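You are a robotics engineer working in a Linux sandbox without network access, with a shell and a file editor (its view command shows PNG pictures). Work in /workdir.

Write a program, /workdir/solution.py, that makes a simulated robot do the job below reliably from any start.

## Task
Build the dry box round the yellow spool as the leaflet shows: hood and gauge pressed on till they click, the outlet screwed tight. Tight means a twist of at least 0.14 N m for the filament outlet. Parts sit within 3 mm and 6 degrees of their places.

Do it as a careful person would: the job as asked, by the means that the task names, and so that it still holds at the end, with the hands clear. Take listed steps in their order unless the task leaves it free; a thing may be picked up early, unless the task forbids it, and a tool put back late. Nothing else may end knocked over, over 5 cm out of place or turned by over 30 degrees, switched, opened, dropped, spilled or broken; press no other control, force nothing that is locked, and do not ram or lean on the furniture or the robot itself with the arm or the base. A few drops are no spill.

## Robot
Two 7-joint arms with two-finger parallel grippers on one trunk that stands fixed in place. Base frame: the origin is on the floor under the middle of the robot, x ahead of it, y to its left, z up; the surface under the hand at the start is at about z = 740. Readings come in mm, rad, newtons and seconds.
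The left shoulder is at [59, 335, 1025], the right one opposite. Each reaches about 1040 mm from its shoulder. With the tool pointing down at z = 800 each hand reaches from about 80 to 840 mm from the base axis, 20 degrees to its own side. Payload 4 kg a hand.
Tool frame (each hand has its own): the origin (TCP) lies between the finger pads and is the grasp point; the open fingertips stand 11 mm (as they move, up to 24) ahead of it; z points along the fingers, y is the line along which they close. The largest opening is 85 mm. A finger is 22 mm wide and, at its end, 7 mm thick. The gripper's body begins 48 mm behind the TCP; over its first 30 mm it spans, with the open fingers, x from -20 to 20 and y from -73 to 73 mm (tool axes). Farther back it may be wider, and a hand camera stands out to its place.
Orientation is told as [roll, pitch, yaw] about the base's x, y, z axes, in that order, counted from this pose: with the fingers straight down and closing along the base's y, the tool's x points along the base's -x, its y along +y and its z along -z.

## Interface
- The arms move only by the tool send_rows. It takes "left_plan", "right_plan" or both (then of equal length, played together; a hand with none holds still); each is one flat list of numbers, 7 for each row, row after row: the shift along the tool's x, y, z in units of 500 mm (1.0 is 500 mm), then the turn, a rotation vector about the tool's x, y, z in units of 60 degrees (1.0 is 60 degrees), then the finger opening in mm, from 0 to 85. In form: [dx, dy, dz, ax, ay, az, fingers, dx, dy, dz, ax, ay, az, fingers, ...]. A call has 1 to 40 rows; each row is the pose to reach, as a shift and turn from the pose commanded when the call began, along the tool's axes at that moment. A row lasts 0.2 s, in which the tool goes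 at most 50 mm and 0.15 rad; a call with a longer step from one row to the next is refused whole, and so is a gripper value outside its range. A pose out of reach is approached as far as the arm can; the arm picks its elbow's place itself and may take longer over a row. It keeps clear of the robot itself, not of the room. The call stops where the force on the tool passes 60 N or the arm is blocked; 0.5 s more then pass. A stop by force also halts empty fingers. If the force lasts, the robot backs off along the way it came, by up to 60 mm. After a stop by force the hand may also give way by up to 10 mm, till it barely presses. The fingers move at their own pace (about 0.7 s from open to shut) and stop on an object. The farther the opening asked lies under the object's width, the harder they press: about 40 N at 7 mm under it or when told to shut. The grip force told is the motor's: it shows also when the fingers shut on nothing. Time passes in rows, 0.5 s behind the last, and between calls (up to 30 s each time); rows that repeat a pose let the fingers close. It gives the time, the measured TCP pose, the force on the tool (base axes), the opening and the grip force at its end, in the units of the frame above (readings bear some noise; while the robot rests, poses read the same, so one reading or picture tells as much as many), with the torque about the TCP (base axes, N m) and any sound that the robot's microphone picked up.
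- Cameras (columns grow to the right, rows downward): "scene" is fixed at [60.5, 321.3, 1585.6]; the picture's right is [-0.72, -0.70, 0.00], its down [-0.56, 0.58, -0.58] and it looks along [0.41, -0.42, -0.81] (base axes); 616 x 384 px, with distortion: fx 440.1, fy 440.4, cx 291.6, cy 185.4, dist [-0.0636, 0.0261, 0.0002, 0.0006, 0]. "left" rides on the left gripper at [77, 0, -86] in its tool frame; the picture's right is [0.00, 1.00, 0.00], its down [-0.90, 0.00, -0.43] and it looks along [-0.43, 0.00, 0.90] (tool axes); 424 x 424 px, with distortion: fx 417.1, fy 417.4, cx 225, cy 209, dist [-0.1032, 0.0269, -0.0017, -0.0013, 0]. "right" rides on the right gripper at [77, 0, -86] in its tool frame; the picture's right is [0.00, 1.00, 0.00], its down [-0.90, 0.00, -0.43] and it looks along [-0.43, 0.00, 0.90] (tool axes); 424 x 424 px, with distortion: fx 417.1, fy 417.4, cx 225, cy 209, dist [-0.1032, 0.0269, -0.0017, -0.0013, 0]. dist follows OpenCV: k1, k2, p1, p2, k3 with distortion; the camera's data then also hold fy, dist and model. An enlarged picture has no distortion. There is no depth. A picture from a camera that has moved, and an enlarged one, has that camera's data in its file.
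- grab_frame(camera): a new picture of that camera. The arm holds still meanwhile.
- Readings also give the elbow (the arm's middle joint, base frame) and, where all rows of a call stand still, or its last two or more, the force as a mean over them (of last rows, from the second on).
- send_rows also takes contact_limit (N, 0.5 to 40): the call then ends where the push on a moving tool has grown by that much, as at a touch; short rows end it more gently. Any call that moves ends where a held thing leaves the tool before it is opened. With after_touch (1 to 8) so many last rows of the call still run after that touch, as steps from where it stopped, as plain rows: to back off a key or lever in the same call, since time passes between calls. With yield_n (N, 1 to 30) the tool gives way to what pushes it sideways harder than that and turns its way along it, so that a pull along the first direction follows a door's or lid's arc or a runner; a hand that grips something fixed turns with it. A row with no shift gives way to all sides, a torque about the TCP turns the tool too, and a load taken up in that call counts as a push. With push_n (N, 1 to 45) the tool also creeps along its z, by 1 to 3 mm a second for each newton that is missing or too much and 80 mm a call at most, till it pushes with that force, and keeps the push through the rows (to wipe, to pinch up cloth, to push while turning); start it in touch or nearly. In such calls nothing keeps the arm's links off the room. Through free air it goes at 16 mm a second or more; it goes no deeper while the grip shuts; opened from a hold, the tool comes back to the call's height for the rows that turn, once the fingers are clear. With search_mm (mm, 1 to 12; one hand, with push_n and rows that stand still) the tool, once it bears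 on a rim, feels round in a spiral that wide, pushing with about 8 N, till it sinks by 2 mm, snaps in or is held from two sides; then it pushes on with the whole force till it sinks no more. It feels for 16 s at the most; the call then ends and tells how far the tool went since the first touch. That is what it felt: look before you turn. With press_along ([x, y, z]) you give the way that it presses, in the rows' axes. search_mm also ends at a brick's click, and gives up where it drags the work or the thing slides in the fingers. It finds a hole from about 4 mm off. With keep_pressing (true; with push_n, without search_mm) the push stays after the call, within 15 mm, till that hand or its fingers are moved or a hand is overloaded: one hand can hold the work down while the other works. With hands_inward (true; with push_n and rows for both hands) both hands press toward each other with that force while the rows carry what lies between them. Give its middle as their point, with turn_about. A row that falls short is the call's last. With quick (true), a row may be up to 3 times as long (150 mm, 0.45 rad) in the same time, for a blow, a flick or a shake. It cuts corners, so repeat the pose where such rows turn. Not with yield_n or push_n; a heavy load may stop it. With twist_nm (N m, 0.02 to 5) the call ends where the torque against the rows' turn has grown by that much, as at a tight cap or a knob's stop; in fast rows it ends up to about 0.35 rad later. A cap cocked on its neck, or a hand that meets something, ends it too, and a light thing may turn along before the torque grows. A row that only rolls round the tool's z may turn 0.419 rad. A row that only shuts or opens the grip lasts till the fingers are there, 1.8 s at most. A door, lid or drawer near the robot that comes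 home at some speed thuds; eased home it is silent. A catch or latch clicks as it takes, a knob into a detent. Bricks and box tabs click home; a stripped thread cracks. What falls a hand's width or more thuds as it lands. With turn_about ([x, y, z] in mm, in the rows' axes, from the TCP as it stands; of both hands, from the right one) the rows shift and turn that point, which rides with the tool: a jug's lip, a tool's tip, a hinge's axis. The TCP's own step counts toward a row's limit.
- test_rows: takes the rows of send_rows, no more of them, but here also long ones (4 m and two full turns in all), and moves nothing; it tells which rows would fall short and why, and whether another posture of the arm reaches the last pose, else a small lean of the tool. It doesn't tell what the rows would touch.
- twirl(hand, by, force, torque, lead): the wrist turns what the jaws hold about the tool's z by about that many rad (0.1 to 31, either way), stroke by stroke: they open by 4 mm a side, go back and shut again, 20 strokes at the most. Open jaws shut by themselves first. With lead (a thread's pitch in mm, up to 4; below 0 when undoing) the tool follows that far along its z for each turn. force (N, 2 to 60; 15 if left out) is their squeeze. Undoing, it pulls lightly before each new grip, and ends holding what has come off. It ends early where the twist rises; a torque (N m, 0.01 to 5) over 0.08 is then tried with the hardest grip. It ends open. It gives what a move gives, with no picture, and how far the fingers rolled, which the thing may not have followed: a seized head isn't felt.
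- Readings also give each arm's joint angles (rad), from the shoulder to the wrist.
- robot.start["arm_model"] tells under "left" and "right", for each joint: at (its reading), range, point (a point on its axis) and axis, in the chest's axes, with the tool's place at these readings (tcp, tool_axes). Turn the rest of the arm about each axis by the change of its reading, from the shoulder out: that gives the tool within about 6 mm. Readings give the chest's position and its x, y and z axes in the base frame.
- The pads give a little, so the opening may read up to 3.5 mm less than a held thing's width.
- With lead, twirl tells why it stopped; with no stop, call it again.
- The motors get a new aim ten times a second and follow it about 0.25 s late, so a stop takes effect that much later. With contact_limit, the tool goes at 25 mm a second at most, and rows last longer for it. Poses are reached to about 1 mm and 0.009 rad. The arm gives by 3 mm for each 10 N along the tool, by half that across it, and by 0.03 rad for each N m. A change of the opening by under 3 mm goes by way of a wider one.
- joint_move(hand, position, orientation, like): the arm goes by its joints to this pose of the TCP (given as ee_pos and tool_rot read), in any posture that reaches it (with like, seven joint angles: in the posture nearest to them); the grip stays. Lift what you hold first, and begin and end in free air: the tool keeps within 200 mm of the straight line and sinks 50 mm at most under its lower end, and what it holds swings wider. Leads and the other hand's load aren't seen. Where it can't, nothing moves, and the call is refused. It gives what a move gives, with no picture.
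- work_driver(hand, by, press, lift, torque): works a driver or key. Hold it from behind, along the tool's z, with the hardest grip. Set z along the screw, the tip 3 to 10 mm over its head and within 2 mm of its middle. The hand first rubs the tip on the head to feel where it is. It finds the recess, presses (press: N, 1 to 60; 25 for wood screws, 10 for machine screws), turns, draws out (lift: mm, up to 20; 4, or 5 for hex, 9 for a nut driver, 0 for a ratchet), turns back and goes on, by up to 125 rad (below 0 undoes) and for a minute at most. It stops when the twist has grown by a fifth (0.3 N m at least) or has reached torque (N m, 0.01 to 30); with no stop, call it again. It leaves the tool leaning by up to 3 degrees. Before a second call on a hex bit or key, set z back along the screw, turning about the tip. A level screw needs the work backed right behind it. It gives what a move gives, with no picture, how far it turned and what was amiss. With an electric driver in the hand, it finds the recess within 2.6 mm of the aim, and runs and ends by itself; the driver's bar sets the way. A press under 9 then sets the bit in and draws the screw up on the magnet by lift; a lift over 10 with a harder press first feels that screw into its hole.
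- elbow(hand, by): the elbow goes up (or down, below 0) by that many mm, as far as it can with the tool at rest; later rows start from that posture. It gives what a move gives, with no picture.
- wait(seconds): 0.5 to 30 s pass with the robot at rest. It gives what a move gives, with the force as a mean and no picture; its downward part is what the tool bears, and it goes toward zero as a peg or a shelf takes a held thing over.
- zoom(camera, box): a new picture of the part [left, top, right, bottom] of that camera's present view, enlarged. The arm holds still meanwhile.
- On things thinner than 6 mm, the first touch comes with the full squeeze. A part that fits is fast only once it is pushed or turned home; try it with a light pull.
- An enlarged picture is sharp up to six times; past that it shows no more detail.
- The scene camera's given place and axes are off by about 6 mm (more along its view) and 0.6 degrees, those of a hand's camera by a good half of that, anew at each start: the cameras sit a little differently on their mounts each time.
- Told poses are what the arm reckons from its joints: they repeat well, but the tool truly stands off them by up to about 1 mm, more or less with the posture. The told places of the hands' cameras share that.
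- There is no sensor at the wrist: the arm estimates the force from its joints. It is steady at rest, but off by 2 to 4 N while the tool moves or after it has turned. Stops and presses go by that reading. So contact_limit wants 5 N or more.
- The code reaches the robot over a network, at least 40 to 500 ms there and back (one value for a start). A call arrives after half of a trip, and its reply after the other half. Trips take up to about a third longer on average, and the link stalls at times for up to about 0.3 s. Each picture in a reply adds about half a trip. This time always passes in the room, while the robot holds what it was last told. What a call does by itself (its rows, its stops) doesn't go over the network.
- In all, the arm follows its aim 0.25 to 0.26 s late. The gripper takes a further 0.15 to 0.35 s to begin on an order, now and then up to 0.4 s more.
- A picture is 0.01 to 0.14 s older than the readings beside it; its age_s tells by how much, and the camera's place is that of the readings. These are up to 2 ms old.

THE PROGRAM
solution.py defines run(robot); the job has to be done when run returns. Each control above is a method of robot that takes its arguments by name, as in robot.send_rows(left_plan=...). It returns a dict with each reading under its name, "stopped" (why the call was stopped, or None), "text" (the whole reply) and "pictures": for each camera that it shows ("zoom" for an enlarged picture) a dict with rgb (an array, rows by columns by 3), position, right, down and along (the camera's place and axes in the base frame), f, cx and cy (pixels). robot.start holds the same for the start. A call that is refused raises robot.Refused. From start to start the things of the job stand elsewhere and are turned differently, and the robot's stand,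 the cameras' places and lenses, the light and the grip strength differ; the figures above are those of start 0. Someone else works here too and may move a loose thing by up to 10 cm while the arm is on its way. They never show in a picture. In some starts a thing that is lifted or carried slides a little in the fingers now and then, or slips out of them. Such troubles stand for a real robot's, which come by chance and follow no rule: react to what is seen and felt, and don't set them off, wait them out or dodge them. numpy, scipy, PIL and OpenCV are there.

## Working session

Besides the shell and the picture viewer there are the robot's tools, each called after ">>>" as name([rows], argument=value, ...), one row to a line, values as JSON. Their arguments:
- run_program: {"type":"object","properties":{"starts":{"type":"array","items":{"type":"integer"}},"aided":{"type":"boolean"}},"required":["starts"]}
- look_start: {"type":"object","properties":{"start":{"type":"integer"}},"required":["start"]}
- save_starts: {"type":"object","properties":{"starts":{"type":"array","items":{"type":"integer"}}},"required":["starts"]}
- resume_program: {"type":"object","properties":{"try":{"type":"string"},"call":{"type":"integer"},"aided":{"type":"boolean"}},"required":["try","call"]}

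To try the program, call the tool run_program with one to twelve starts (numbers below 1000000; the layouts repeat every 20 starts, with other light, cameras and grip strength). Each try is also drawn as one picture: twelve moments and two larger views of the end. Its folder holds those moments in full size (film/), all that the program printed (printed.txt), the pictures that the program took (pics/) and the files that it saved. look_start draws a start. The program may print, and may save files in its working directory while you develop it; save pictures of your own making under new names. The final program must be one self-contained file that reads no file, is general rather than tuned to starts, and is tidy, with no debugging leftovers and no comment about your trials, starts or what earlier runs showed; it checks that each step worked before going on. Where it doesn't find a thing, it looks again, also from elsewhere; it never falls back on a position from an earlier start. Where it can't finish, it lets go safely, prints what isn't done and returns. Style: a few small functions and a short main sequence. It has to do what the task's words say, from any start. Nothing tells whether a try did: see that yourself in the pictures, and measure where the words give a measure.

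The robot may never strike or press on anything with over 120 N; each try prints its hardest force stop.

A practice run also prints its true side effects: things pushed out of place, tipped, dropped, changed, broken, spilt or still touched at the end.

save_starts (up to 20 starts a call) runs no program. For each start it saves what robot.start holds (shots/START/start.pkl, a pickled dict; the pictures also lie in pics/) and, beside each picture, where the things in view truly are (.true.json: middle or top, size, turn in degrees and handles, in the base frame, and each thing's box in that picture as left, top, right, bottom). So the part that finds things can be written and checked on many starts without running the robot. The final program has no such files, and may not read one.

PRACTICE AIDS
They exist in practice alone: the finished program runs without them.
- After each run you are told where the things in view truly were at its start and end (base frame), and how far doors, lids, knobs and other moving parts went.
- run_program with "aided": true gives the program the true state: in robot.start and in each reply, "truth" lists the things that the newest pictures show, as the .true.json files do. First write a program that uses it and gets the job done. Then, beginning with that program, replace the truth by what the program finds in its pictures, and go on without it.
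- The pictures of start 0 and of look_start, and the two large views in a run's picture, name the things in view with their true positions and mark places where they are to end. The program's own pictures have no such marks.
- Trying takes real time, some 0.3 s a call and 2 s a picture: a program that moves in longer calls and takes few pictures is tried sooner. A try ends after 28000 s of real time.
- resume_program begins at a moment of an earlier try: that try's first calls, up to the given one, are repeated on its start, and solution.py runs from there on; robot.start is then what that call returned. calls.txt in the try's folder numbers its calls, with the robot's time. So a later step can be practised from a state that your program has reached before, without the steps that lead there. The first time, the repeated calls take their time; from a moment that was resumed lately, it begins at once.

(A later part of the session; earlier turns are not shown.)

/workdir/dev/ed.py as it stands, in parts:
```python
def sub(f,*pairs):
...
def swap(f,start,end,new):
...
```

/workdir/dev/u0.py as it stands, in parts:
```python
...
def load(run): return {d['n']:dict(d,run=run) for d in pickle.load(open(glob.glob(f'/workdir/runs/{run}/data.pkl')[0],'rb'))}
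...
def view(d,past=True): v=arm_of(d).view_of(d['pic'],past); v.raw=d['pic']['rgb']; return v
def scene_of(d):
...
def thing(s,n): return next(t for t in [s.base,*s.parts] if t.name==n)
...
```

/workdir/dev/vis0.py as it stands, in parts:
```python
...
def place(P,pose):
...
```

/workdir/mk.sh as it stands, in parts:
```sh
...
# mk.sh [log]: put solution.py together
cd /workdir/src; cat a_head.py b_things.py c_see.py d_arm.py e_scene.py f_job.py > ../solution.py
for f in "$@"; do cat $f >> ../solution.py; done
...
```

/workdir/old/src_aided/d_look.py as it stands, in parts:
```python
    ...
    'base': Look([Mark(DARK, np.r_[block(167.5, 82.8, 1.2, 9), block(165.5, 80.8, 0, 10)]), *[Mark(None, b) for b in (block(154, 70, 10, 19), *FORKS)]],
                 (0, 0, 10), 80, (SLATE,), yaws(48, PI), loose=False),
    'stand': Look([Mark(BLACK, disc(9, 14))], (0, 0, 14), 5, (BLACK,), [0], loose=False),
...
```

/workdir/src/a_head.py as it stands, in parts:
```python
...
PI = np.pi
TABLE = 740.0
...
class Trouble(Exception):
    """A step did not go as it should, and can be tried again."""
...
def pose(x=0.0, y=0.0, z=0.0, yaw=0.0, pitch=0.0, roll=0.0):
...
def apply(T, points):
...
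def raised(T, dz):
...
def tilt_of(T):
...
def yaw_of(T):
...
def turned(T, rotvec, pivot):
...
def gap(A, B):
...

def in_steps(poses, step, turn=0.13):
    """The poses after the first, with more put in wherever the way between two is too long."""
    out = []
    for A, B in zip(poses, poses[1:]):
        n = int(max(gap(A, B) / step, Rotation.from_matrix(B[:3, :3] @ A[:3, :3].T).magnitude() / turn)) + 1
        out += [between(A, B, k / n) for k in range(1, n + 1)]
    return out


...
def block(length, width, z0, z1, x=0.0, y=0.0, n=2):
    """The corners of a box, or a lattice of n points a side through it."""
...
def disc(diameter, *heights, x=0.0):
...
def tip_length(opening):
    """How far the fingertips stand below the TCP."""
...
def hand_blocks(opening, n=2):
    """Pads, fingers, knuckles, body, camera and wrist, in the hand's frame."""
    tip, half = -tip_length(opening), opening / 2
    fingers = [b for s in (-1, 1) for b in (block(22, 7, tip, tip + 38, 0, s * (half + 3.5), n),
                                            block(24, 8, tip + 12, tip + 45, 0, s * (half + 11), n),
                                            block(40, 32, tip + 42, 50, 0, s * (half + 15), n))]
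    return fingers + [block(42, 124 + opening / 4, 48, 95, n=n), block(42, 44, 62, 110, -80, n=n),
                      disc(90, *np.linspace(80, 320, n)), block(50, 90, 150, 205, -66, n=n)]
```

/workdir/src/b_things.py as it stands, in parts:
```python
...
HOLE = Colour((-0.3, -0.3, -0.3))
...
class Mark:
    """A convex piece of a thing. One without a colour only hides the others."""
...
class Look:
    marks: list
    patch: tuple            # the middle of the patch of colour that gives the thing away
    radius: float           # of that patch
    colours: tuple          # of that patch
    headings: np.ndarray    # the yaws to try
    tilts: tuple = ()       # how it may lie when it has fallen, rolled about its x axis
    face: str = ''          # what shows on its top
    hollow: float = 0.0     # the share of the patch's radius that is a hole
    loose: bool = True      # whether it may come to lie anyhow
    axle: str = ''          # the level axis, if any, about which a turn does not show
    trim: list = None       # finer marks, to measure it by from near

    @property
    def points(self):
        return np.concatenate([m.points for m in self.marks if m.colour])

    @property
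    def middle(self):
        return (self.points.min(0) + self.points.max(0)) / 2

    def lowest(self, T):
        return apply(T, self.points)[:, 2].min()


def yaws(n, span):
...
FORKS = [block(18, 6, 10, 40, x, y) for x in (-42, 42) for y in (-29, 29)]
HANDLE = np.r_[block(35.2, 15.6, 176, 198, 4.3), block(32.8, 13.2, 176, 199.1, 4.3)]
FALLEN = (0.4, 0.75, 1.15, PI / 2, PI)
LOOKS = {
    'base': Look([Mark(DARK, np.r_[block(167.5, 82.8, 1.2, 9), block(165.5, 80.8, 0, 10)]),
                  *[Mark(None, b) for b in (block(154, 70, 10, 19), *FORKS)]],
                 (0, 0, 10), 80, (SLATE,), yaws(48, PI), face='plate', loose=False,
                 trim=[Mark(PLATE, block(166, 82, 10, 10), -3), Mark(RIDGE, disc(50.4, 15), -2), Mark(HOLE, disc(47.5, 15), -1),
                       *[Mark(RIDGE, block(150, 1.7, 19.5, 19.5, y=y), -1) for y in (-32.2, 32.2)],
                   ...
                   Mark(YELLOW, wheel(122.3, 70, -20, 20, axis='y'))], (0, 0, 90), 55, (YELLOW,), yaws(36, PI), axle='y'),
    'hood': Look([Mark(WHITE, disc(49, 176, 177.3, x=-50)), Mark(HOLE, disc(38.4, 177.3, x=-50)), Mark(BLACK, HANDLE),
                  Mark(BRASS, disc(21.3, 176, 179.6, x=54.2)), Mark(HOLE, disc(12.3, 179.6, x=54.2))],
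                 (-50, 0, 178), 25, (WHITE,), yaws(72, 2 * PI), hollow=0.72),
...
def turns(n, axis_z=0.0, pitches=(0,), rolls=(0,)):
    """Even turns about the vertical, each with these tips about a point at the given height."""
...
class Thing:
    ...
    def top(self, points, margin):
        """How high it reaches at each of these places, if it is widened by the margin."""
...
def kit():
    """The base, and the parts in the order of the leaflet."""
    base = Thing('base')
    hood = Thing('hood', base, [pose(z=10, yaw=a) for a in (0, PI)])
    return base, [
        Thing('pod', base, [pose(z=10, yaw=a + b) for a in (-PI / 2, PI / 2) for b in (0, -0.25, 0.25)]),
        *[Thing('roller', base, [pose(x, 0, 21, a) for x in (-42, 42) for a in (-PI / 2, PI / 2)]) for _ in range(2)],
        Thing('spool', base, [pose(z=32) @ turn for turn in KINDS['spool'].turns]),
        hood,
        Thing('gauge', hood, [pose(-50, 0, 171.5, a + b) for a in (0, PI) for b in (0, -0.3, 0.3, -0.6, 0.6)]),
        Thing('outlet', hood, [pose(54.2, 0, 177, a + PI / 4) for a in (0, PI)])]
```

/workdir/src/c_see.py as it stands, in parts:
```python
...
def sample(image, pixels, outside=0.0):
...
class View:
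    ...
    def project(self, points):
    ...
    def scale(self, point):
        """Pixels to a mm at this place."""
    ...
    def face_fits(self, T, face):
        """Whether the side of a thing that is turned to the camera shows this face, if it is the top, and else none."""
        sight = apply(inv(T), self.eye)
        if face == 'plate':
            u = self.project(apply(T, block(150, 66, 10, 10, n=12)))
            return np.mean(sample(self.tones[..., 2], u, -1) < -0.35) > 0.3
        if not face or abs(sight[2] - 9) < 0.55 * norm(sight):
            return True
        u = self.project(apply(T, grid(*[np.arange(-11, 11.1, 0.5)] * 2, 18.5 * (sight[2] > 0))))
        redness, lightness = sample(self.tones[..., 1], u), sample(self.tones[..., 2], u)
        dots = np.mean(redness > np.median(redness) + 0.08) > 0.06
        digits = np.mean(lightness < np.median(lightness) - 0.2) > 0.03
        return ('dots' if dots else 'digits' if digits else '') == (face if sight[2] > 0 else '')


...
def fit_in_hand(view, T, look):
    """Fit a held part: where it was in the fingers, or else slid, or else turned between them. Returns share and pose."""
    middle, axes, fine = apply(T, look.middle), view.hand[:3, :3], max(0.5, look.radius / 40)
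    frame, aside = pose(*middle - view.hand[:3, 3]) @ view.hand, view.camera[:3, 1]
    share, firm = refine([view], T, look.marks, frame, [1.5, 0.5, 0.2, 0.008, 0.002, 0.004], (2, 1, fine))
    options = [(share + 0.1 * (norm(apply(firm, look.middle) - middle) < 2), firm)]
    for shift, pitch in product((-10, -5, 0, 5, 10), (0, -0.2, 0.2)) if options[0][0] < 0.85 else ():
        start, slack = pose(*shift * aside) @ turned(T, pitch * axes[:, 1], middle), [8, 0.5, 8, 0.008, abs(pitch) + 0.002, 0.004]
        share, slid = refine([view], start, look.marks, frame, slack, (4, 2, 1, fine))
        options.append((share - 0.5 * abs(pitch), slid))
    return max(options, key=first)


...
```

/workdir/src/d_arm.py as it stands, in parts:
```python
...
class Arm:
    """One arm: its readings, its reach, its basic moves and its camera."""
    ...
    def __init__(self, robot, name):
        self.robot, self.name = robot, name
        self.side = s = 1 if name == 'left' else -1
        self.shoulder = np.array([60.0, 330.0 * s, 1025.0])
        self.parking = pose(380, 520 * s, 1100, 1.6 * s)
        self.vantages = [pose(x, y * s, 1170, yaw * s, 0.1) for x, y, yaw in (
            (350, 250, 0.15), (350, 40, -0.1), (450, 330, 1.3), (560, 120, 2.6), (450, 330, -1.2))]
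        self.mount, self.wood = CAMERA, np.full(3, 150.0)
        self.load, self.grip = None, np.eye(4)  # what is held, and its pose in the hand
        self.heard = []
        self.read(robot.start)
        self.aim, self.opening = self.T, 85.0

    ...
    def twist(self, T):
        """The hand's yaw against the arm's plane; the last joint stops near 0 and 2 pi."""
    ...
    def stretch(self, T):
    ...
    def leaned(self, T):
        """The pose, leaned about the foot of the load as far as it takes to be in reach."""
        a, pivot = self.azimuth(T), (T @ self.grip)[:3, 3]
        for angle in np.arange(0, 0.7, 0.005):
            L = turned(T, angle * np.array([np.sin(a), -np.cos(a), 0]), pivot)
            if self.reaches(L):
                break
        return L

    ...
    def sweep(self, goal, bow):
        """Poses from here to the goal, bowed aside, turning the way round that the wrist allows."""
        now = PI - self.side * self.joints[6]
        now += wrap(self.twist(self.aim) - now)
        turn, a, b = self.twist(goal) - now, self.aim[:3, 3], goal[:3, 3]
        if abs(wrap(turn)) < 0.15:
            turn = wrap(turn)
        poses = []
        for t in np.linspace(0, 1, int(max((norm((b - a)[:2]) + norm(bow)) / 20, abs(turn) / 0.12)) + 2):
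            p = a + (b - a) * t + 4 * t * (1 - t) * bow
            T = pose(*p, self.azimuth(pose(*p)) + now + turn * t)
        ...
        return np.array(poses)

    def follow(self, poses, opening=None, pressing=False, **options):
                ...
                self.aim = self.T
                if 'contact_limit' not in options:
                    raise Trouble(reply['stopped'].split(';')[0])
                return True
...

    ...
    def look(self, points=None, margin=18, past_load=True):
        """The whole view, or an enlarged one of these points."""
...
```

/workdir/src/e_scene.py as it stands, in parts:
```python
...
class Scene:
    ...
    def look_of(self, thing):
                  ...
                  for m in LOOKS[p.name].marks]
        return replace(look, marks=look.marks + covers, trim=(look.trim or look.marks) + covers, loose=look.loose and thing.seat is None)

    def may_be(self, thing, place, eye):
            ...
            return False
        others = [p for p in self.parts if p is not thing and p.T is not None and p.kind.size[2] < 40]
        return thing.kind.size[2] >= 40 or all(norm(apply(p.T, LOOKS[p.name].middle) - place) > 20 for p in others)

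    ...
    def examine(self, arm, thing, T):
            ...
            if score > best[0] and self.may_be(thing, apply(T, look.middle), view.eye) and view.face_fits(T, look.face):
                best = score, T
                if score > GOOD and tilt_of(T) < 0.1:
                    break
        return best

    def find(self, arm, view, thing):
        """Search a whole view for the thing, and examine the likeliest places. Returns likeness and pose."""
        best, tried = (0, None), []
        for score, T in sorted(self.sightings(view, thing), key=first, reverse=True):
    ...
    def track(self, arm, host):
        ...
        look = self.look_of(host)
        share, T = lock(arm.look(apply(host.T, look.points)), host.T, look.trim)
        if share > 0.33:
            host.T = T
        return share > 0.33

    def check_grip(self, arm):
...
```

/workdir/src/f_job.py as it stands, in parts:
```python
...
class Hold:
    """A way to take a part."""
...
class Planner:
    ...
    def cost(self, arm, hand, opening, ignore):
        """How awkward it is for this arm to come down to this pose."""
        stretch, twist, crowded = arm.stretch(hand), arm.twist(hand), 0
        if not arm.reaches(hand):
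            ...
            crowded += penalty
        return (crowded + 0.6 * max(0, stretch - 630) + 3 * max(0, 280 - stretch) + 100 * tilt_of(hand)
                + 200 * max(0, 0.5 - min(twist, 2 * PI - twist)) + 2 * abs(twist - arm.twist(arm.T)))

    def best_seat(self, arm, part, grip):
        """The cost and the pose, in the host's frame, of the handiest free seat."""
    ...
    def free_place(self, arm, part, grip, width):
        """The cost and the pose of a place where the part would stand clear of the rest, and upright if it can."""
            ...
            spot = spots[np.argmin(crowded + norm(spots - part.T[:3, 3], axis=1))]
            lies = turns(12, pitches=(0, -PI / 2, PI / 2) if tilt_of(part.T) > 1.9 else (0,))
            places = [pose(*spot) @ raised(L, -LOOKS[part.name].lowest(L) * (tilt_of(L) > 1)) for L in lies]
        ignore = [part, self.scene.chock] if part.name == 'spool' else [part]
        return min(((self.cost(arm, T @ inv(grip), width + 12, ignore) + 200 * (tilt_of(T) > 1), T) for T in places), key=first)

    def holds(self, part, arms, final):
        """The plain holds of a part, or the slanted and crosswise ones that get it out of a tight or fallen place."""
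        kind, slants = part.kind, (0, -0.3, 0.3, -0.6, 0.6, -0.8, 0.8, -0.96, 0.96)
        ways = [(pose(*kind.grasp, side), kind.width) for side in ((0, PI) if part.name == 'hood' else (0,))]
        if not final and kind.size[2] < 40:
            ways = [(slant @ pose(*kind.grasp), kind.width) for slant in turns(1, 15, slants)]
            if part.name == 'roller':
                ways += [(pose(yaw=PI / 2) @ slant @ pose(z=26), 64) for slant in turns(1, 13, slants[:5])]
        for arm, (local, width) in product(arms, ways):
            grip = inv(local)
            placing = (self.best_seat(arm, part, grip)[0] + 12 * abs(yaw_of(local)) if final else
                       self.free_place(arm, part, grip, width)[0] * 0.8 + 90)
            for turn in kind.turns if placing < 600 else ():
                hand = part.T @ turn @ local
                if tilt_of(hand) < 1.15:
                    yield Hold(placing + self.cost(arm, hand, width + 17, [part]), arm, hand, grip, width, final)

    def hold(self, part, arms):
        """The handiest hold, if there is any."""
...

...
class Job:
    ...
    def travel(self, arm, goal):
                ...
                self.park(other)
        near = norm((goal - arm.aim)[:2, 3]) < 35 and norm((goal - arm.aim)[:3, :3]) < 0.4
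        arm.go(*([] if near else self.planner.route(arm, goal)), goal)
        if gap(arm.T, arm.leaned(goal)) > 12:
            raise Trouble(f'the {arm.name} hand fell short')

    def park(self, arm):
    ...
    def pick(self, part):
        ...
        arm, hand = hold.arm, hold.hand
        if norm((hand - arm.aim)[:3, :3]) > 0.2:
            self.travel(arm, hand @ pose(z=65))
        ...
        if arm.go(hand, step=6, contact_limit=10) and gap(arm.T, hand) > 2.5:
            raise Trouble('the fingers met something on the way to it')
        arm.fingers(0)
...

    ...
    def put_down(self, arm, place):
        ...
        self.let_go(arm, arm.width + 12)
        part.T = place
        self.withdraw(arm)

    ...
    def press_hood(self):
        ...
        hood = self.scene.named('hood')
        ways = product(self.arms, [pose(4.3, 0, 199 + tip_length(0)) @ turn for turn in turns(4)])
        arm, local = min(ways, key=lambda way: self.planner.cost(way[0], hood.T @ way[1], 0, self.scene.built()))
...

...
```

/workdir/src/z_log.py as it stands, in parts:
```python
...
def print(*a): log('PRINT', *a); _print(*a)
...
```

View /tmp/m.png

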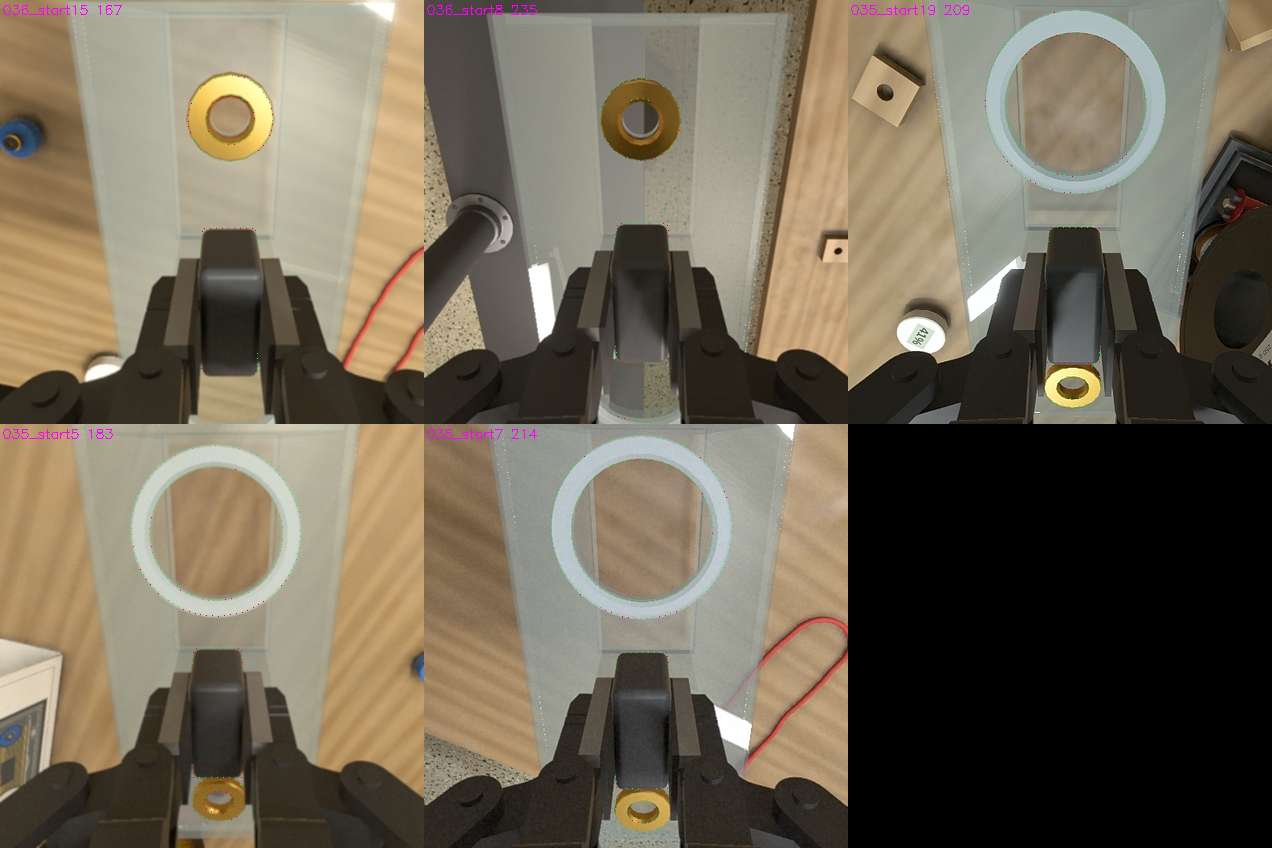

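```bash
cd /workdir/dev; python - <<'E'
from ed import *
sub('a_head.py',("""    return fingers + [block(42, 124 + opening / 4, 48, 95, n=n), block(42, 44, 62, 110, -80, n=n),
                      disc(90, *np.linspace(80, 320, n)), block(50, 90, 150, 205, -66, n=n)]
""","""    return fingers + [block(42, 124 + opening / 4, 48, 95, n=n), block(26, 60, 82, 122, 43, n=n), block(40, 40, 76, 120, -80, n=n),
                      disc(82, *np.linspace(90, 320, n)), block(44, 98, 142, 180, -60, n=n)]
"""),("Pads, fingers, knuckles, body, camera and wrist,","Pads, fingers, knuckles, body, plug, camera and wrist,"),
("def in_steps(",'''def angle(A, B):
    return np.arccos(np.clip((np.sum(A[:3, :3] * B[:3, :3]) - 1) / 2, -1, 1))


def in_steps('''),
("Rotation.from_matrix(B[:3, :3] @ A[:3, :3].T).magnitude() / turn)","angle(A, B) / turn)"))
sub('b_things.py',("HANDLE = np.r_[block(35.2, 15.6, 176, 198, 4.3), block(32.8, 13.2, 176, 199.1, 4.3)]","HANDLE = np.r_[block(35, 15.6, 176.6, 198.4, 4.1), block(32.6, 13.2, 176.6, 199.5, 4.1)]"),
("disc(49, 176, 177.3, x=-50)), Mark(HOLE, disc(38.4, 177.3, x=-50))","disc(49, 176.6, 177.5, x=-50)), Mark(HOLE, disc(38.5, 177.5, x=-50))"),
("disc(21.3, 176, 179.6, x=54.2)), Mark(HOLE, disc(12.3, 179.6, x=54.2))","disc(21.4, 176.6, 179.7, x=54)), Mark(HOLE, disc(12.3, 179.7, x=54))"),
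("pose(54.2, 0, 177","pose(54, 0, 177"),("yaws(48, PI), face='plate', loose=False","yaws(48, PI), loose=False"),
("    trim: list = None       # finer marks","    trim: list = ()         # finer marks"))
sub('c_see.py',("""        if face == 'plate':
            u = self.project(apply(T, block(150, 66, 10, 10, n=12)))
            return np.mean(sample(self.tones[..., 2], u, -1) < -0.35) > 0.3
""",""),
("""            best = score, T
    return best


def lock""","""            best = score, T
    if look.trim and view.scale(T[:3, 3]) > 1.2:
        share, T = lock(view, T, look.trim)
        return share + 0.25, T
    return best


def lock"""),
("        options.append((share - 0.5 * abs(pitch), slid))","        options.append((share - (0.1 if angle(T, slid) > 0.08 else 1) * bool(pitch), slid))"))
sub('e_scene.py',("trim=(look.trim or look.marks) + covers,","trim=look.trim and look.trim + covers,"),
("""host.T, look.trim)
        if share > 0.33:
            host.T = T
        return share > 0.33
""","""host.T, look.trim or look.marks)
        found = share > (0.17 if gap(T, host.T) < 2.5 else 0.33)
        if found:
            host.T = T
        return found
"""),
("""is neither a drawing on the leaflet nor another part.\"\"\"""","""is neither a drawing on the leaflet, nor within the base's plate, nor another part.\"\"\""""),
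("""        others = [p for p""","""        if thing.host and self.base.T is not None and self.base.top(place, -6) > 0 and place[2] < TABLE + 16:
            return False
        others = [p for p"""))
sub('d_arm.py',("        self.heard = []\n","        self.heard, self.balked = [], []  # sounds, and poses that it was kept from reaching\n"),
("""                if 'contact_limit' not in options:
""","""                if 'force' in reply['stopped'] and 'contact_limit' not in options:
                    self.balked.append(poses[-1])
                if 'contact_limit' not in options:
"""),
("""        poses = []
        for t in np.linspace(0, 1, int(max((norm((b - a)[:2]) + norm(bow)) / 20, abs(turn) / 0.12)) + 2):""",
"""        poses = []
        for t in np.linspace(0, 1, int(max((norm((b - a)[:2]) + norm(bow)) / 20, abs(turn) / 0.12, angle(self.aim, goal) / 0.12)) + 2):"""),
("""        for angle in np.arange(0, 0.7, 0.005):
            L = turned(T, angle *""","""        for lean in np.arange(0, 0.7, 0.005):
            L = turned(T, lean *"""))
sub('f_job.py',("""        return (crowded + 0.6 * max(0, stretch - 630) + 3 * max(0, 280 - stretch) + 100 * tilt_of(hand)
                + 200 * max(0, 0.5 - min(twist, 2 * PI - twist)) + 2 * abs(twist - arm.twist(arm.T)))
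""","""        cramped = max(0, 280 - stretch, 230 - (hand @ pose(z=arm.WRIST))[0, 3])
        return (crowded + 0.6 * max(0, stretch - 630) + 3 * cramped + 100 * tilt + 2 * abs(twist - arm.twist(arm.T))
                + 200 * max(0, 0.5 + tilt / 2 - min(twist, 2 * PI - twist))
                + 150 * sum(gap(hand, T) < 70 and angle(hand, T) < 0.5 for T in arm.balked))
"""),("stretch, twist, crowded = arm.stretch(hand), arm.twist(hand), 0","stretch, twist, tilt, crowded = arm.stretch(hand), arm.twist(hand), tilt_of(hand), 0"),
("""            lies = turns(12, pitches=(0, -PI / 2, PI / 2) if tilt_of(part.T) > 1.9 else (0,))
            places = [pose(*spot) @ raised(L, -LOOKS[part.name].lowest(L) * (tilt_of(L) > 1)) for L in lies]
""","""            tip = 1.05 if LOOKS[part.name].face else PI / 2  # from there a flat part falls upright by itself
            lies = turns(12, pitches=(0, -tip, tip) if tilt_of(part.T) > 1 else (0,))
            places = [pose(*spot) @ raised(L, -LOOKS[part.name].lowest(L) * (tilt_of(L) > 1)) for L in lies]
"""),
("+ 200 * (tilt_of(T) > 1), T)","+ 300 * (tilt_of(T) > 1), T)"),
("""        if gap(arm.T, arm.leaned(goal)) > 12:
""","""        if gap(arm.T, arm.leaned(goal)) > 12:
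            arm.balked.append(goal)
"""),
("""            raise Trouble('the fingers met something""","""            arm.balked.append(hand)
            raise Trouble('the fingers met something"""),
("""        part.T = place
""","""        part.T = place if tilt_of(place) > 1.2 else pose(*place[:2, 3], place[2, 3] if tilt_of(place) < 1 else TABLE, yaw_of(place))
"""),
("pose(4.3, 0, 199 + tip_length(0))","pose(4, 0, 199.5 + tip_length(0))"),
("norm((goal - arm.aim)[:3, :3]) < 0.4","angle(goal, arm.aim) < 0.28"),("norm((hand - arm.aim)[:3, :3]) > 0.2","angle(hand, arm.aim) > 0.14"))
swap('f_job.py',"    def holds(","    def hold(",'''    def holds(self, part, arms, final):
        """The plain holds of a part, or the slanted and crosswise ones that get it out of a tight or fallen place."""
        kind, tilt = part.kind, tilt_of(part.T)
        ways = [(pose(*kind.grasp, side), kind.width) for side in ((0, PI) if part.name == 'hood' else (0,))]
        if not final and kind.size[2] < 40:
            sides = [(0, kind.width), (PI / 2, kind.size[0])][:1 + (part.name == 'roller')]
            ways = [(pose(0, 0, 13 if tilt < 2.3 else kind.size[2] - 13, yaw, s * (tilt - lean)) @ pose(z=tip_length(width) - 3.5), width)
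                    for (yaw, width), lean, s in product(sides, (0, 0.3, 0.6, 0.8, 0.96, 1.12), (-1, 1))]
        for arm, (local, width) in product(arms, ways):
            grip, hands = inv(local), [H for H in (part.T @ turn @ local for turn in kind.turns) if tilt_of(H) < 1.15]
            costs = [self.cost(arm, H, width + 17, [part]) for H in hands]
            if min(costs, default=1000) < 1000:
                placing = (self.best_seat(arm, part, grip)[0] + 25 * abs(yaw_of(local)) if final else
                           self.free_place(arm, part, grip, width)[0] * 0.8 + 90)
                yield Hold(placing + min(costs), arm, hands[np.argmin(costs)], grip, width, final)

''')
E
cat > y13.py <<'E'
from y0 import *
def job_of(d,other=None):
    s=scene_of(d); arms=[]
    class R: start={f'{n}_{k}':v for n in('left','right') for k,v in dict(tool_rot=[0,0,0],ee_pos=[400,0,1100],contact_force=[0,0,0],gripper_width=85).items()}
    for n in ('right','left'):
        R.start[f'{n}_joint angles']=[0]*7; R.start['text']=''; a=Arm(R,n); a.T=a.aim=a.parking; arms.append(a)
    return s,arms,Planner(s,arms)
def show(h,P,part):
    if not h: print('none'); return
    pl=P.free_place(h.arm,part,h.grip,h.width)
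    print(round(h.cost),h.arm.name,h.final,'hand',h.hand[:3,3],'z',h.hand[:3,2],'tw %.1f'%h.arm.twist(h.hand),'| place',round(pl[0]),pl[1][:3,3],'tilt %.2f'%tilt_of(pl[1]),'hand z',(pl[1]@inv(h.grip))[:3,2])
if __name__=='__main__':
    d=load('036_start8')[420]; s,arms,P=job_of(d); o=thing(s,'outlet'); t0=time.time(); show(P.hold(o,arms),P,o); print(time.time()-t0)
    for name,tilt in (('outlet',PI/2),('gauge',PI),('gauge',PI/2)):
      o=thing(s,name); o.seat=None
      for xy in ((420,-180),(680,107),(480,30)):
        for yaw in (0,1.6,3.1,4.7):
            L=pose(yaw=yaw,roll=tilt); o.T=pose(*xy,TABLE-LOOKS[name].lowest(L))@L; print(name,xy,yaw,end=' '); show(P.hold(o,arms),P,o)
            if tilt==PI: break
      o.T=pose(300,-300,740)
    d=load('036_start15')[316]; s,arms,P=job_of(d); o=thing(s,'outlet'); show(P.hold(o,arms),P,o)
E
time python y13.py
```

```text
370 left False hand [679.85 107.64 774.22] z [ 0. -0.  1.] tw 4.0 | place 300 [470.   180.   753.05] tilt 1.57 hand z [0. 0. 1.]
1.0563673973083496
outlet (420, -180) 0 234 right False hand [ 420.   -208.18  767.8 ] z [ 0.   -0.72  0.7 ] tw 4.4 | place 78 [ 410. -180.  740.] tilt 0.00 hand z [-0.35  0.6   0.72]
outlet (420, -180) 1.6 233 right False hand [ 444.94 -179.27  770.52] z [0.56 0.02 0.83] tw 2.8 | place 98 [ 410. -180.  740.] tilt 0.00 hand z [ 0.41 -0.71  0.56]
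outlet (420, -180) 3.1 230 right False hand [ 421.04 -155.07  770.52] z [0.02 0.56 0.83] tw 4.2 | place 98 [ 410. -180.  740.] tilt 0.00 hand z [ 0.41 -0.71  0.56]
outlet (420, -180) 4.7 260 left False hand [ 395.05 -179.69  770.52] z [-0.56  0.01  0.83] tw 1.0 | place 100 [ 410. -180.  740.] tilt 0.00 hand z [0.   0.83 0.56]
outlet (680, 107) 0 509 left False hand [680.    94.   774.22] z [0. 0. 1.] tw 1.9 | place 300 [470.   180.   753.05] tilt 1.57 hand z [-0.  0.  1.]
outlet (680, 107) 1.6 361 left False hand [692.99 107.38 774.22] z [-0.  0.  1.] tw 3.5 | place 300 [470.   180.   753.05] tilt 1.57 hand z [-0.  0.  1.]
outlet (680, 107) 3.1 235 left False hand [681.17 135.16 767.8 ] z [0.03 0.72 0.7 ] tw 1.8 | place 77 [470. 180. 740.] tilt 0.00 hand z [-0.6  -0.35  0.72]
outlet (680, 107) 4.7 416 left False hand [667.07 112.64 773.5 ] z [0.   0.26 0.97] tw 3.5 | place 300 [470.   180.   753.05] tilt 1.57 hand z [0. 0. 1.]
outlet (480, 30) 0 394 right False hand [480.    -0.34 765.19] z [ 0.   -0.82  0.57] tw 4.0 | place 63 [380.  90. 740.] tilt 0.00 hand z [-0.29  0.5   0.82]
outlet (480, 30) 1.6 none
outlet (480, 30) 3.1 none
outlet (480, 30) 4.7 294 right False hand [455.05  30.31 770.52] z [-0.56  0.01  0.83] tw 5.5 | place 99 [380.  90. 740.] tilt 0.00 hand z [ 0.41 -0.71  0.56]
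gauge (420, -180) 0 none
gauge (680, 107) 0 none
gauge (480, 30) 0 none
gauge (420, -180) 0 234 right False hand [ 420.   -206.6   775.76] z [ 0.   -0.72  0.7 ] tw 4.4 | place 78 [ 410. -180.  740.] tilt 0.00 hand z [-0.35  0.6   0.72]
gauge (420, -180) 1.6 233 right False hand [ 443.69 -179.31  778.2 ] z [0.56 0.02 0.83] tw 2.8 | place 98 [ 410. -180.  740.] tilt 0.00 hand z [ 0.41 -0.71  0.56]
gauge (420, -180) 3.1 230 right False hand [ 420.99 -156.32  778.2 ] z [0.02 0.56 0.83] tw 4.2 | place 98 [ 410. -180.  740.] tilt 0.00 hand z [ 0.41 -0.71  0.56]
gauge (420, -180) 4.7 256 left False hand [ 396.3  -179.71  778.2 ] z [-0.56  0.01  0.83] tw 1.0 | place 100 [ 410. -180.  740.] tilt 0.00 hand z [0.   0.83 0.56]
gauge (680, 107) 0 551 left False hand [680.    94.   781.51] z [0. 0. 1.] tw 1.9 | place 353 [470.   210.   756.13] tilt 1.05 hand z [0.43 0.25 0.87]
gauge (680, 107) 1.6 404 left False hand [692.99 107.38 781.51] z [-0.  0.  1.] tw 3.5 | place 353 [470.   210.   756.13] tilt 1.05 hand z [0.43 0.25 0.87]
gauge (680, 107) 3.1 235 left False hand [681.11 133.58 775.76] z [0.03 0.72 0.7 ] tw 1.8 | place 78 [470. 210. 740.] tilt 0.00 hand z [-0.35 -0.6   0.72]
gauge (680, 107) 4.7 429 left False hand [667.12 116.64 778.97] z [0.01 0.5  0.87] tw 3.5 | place 353 [470.   210.   756.13] tilt 1.05 hand z [-0.43 -0.25  0.87]
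gauge (480, 30) 0 291 left False hand [475.95   6.3  777.66] z [-0.21 -0.56  0.8 ] tw 2.3 | place 98 [380.  90. 740.] tilt 0.00 hand z [0.41 0.71 0.56]
gauge (480, 30) 1.6 none
gauge (480, 30) 3.1 481 left False hand [471.07  43.38 778.97] z [-0.5   0.02  0.87] tw 2.1 | place 352 [380.    90.   756.13] tilt 1.05 hand z [-0.43 -0.25  0.87]
gauge (480, 30) 4.7 238 left False hand [453.4   30.33 775.76] z [-0.72  0.01  0.7 ] tw 3.8 | place 78 [380.  90. 740.] tilt 0.00 hand z [-0.35 -0.6   0.72]
184 left True hand [573.85 -96.09 772.  ] z [-0.  0.  1.] tw 1.5 | place 2000 [ 590. -180.  740.] tilt 0.00 hand z [0. 0. 1.]
real	0m49.625s
user	0m49.642s
sys	0m0.140s
```

```bash
cd /workdir; ls; ls runs | tail -20; wc -l src/*; cat mk.sh
```

```text
__pycache__
dev
mk.sh
mont.py
old
pics
runs
shots
solution.py
src
start0
tab.py
034_start1
035_start15
035_start16
035_start18
035_start19
035_start2
035_start5
035_start6
035_start7
036_start0
036_start15
036_start16
036_start18
036_start2
036_start3
036_start4
036_start6
036_start8
036_start9
037_start6
  132 src/a_head.py
  190 src/b_things.py
  234 src/c_see.py
  153 src/d_arm.py
  113 src/e_scene.py
  390 src/f_job.py
   63 src/z_log.py
   14 src/z_shape.py
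 1289 total
#!/bin/sh
# mk.sh [log]: put solution.py together
cd /workdir/src; cat a_head.py b_things.py c_see.py d_arm.py e_scene.py f_job.py > ../solution.py
for f in "$@"; do cat $f >> ../solution.py; done
python -m py_compile ../solution.py; wc -l ../solution.py
```

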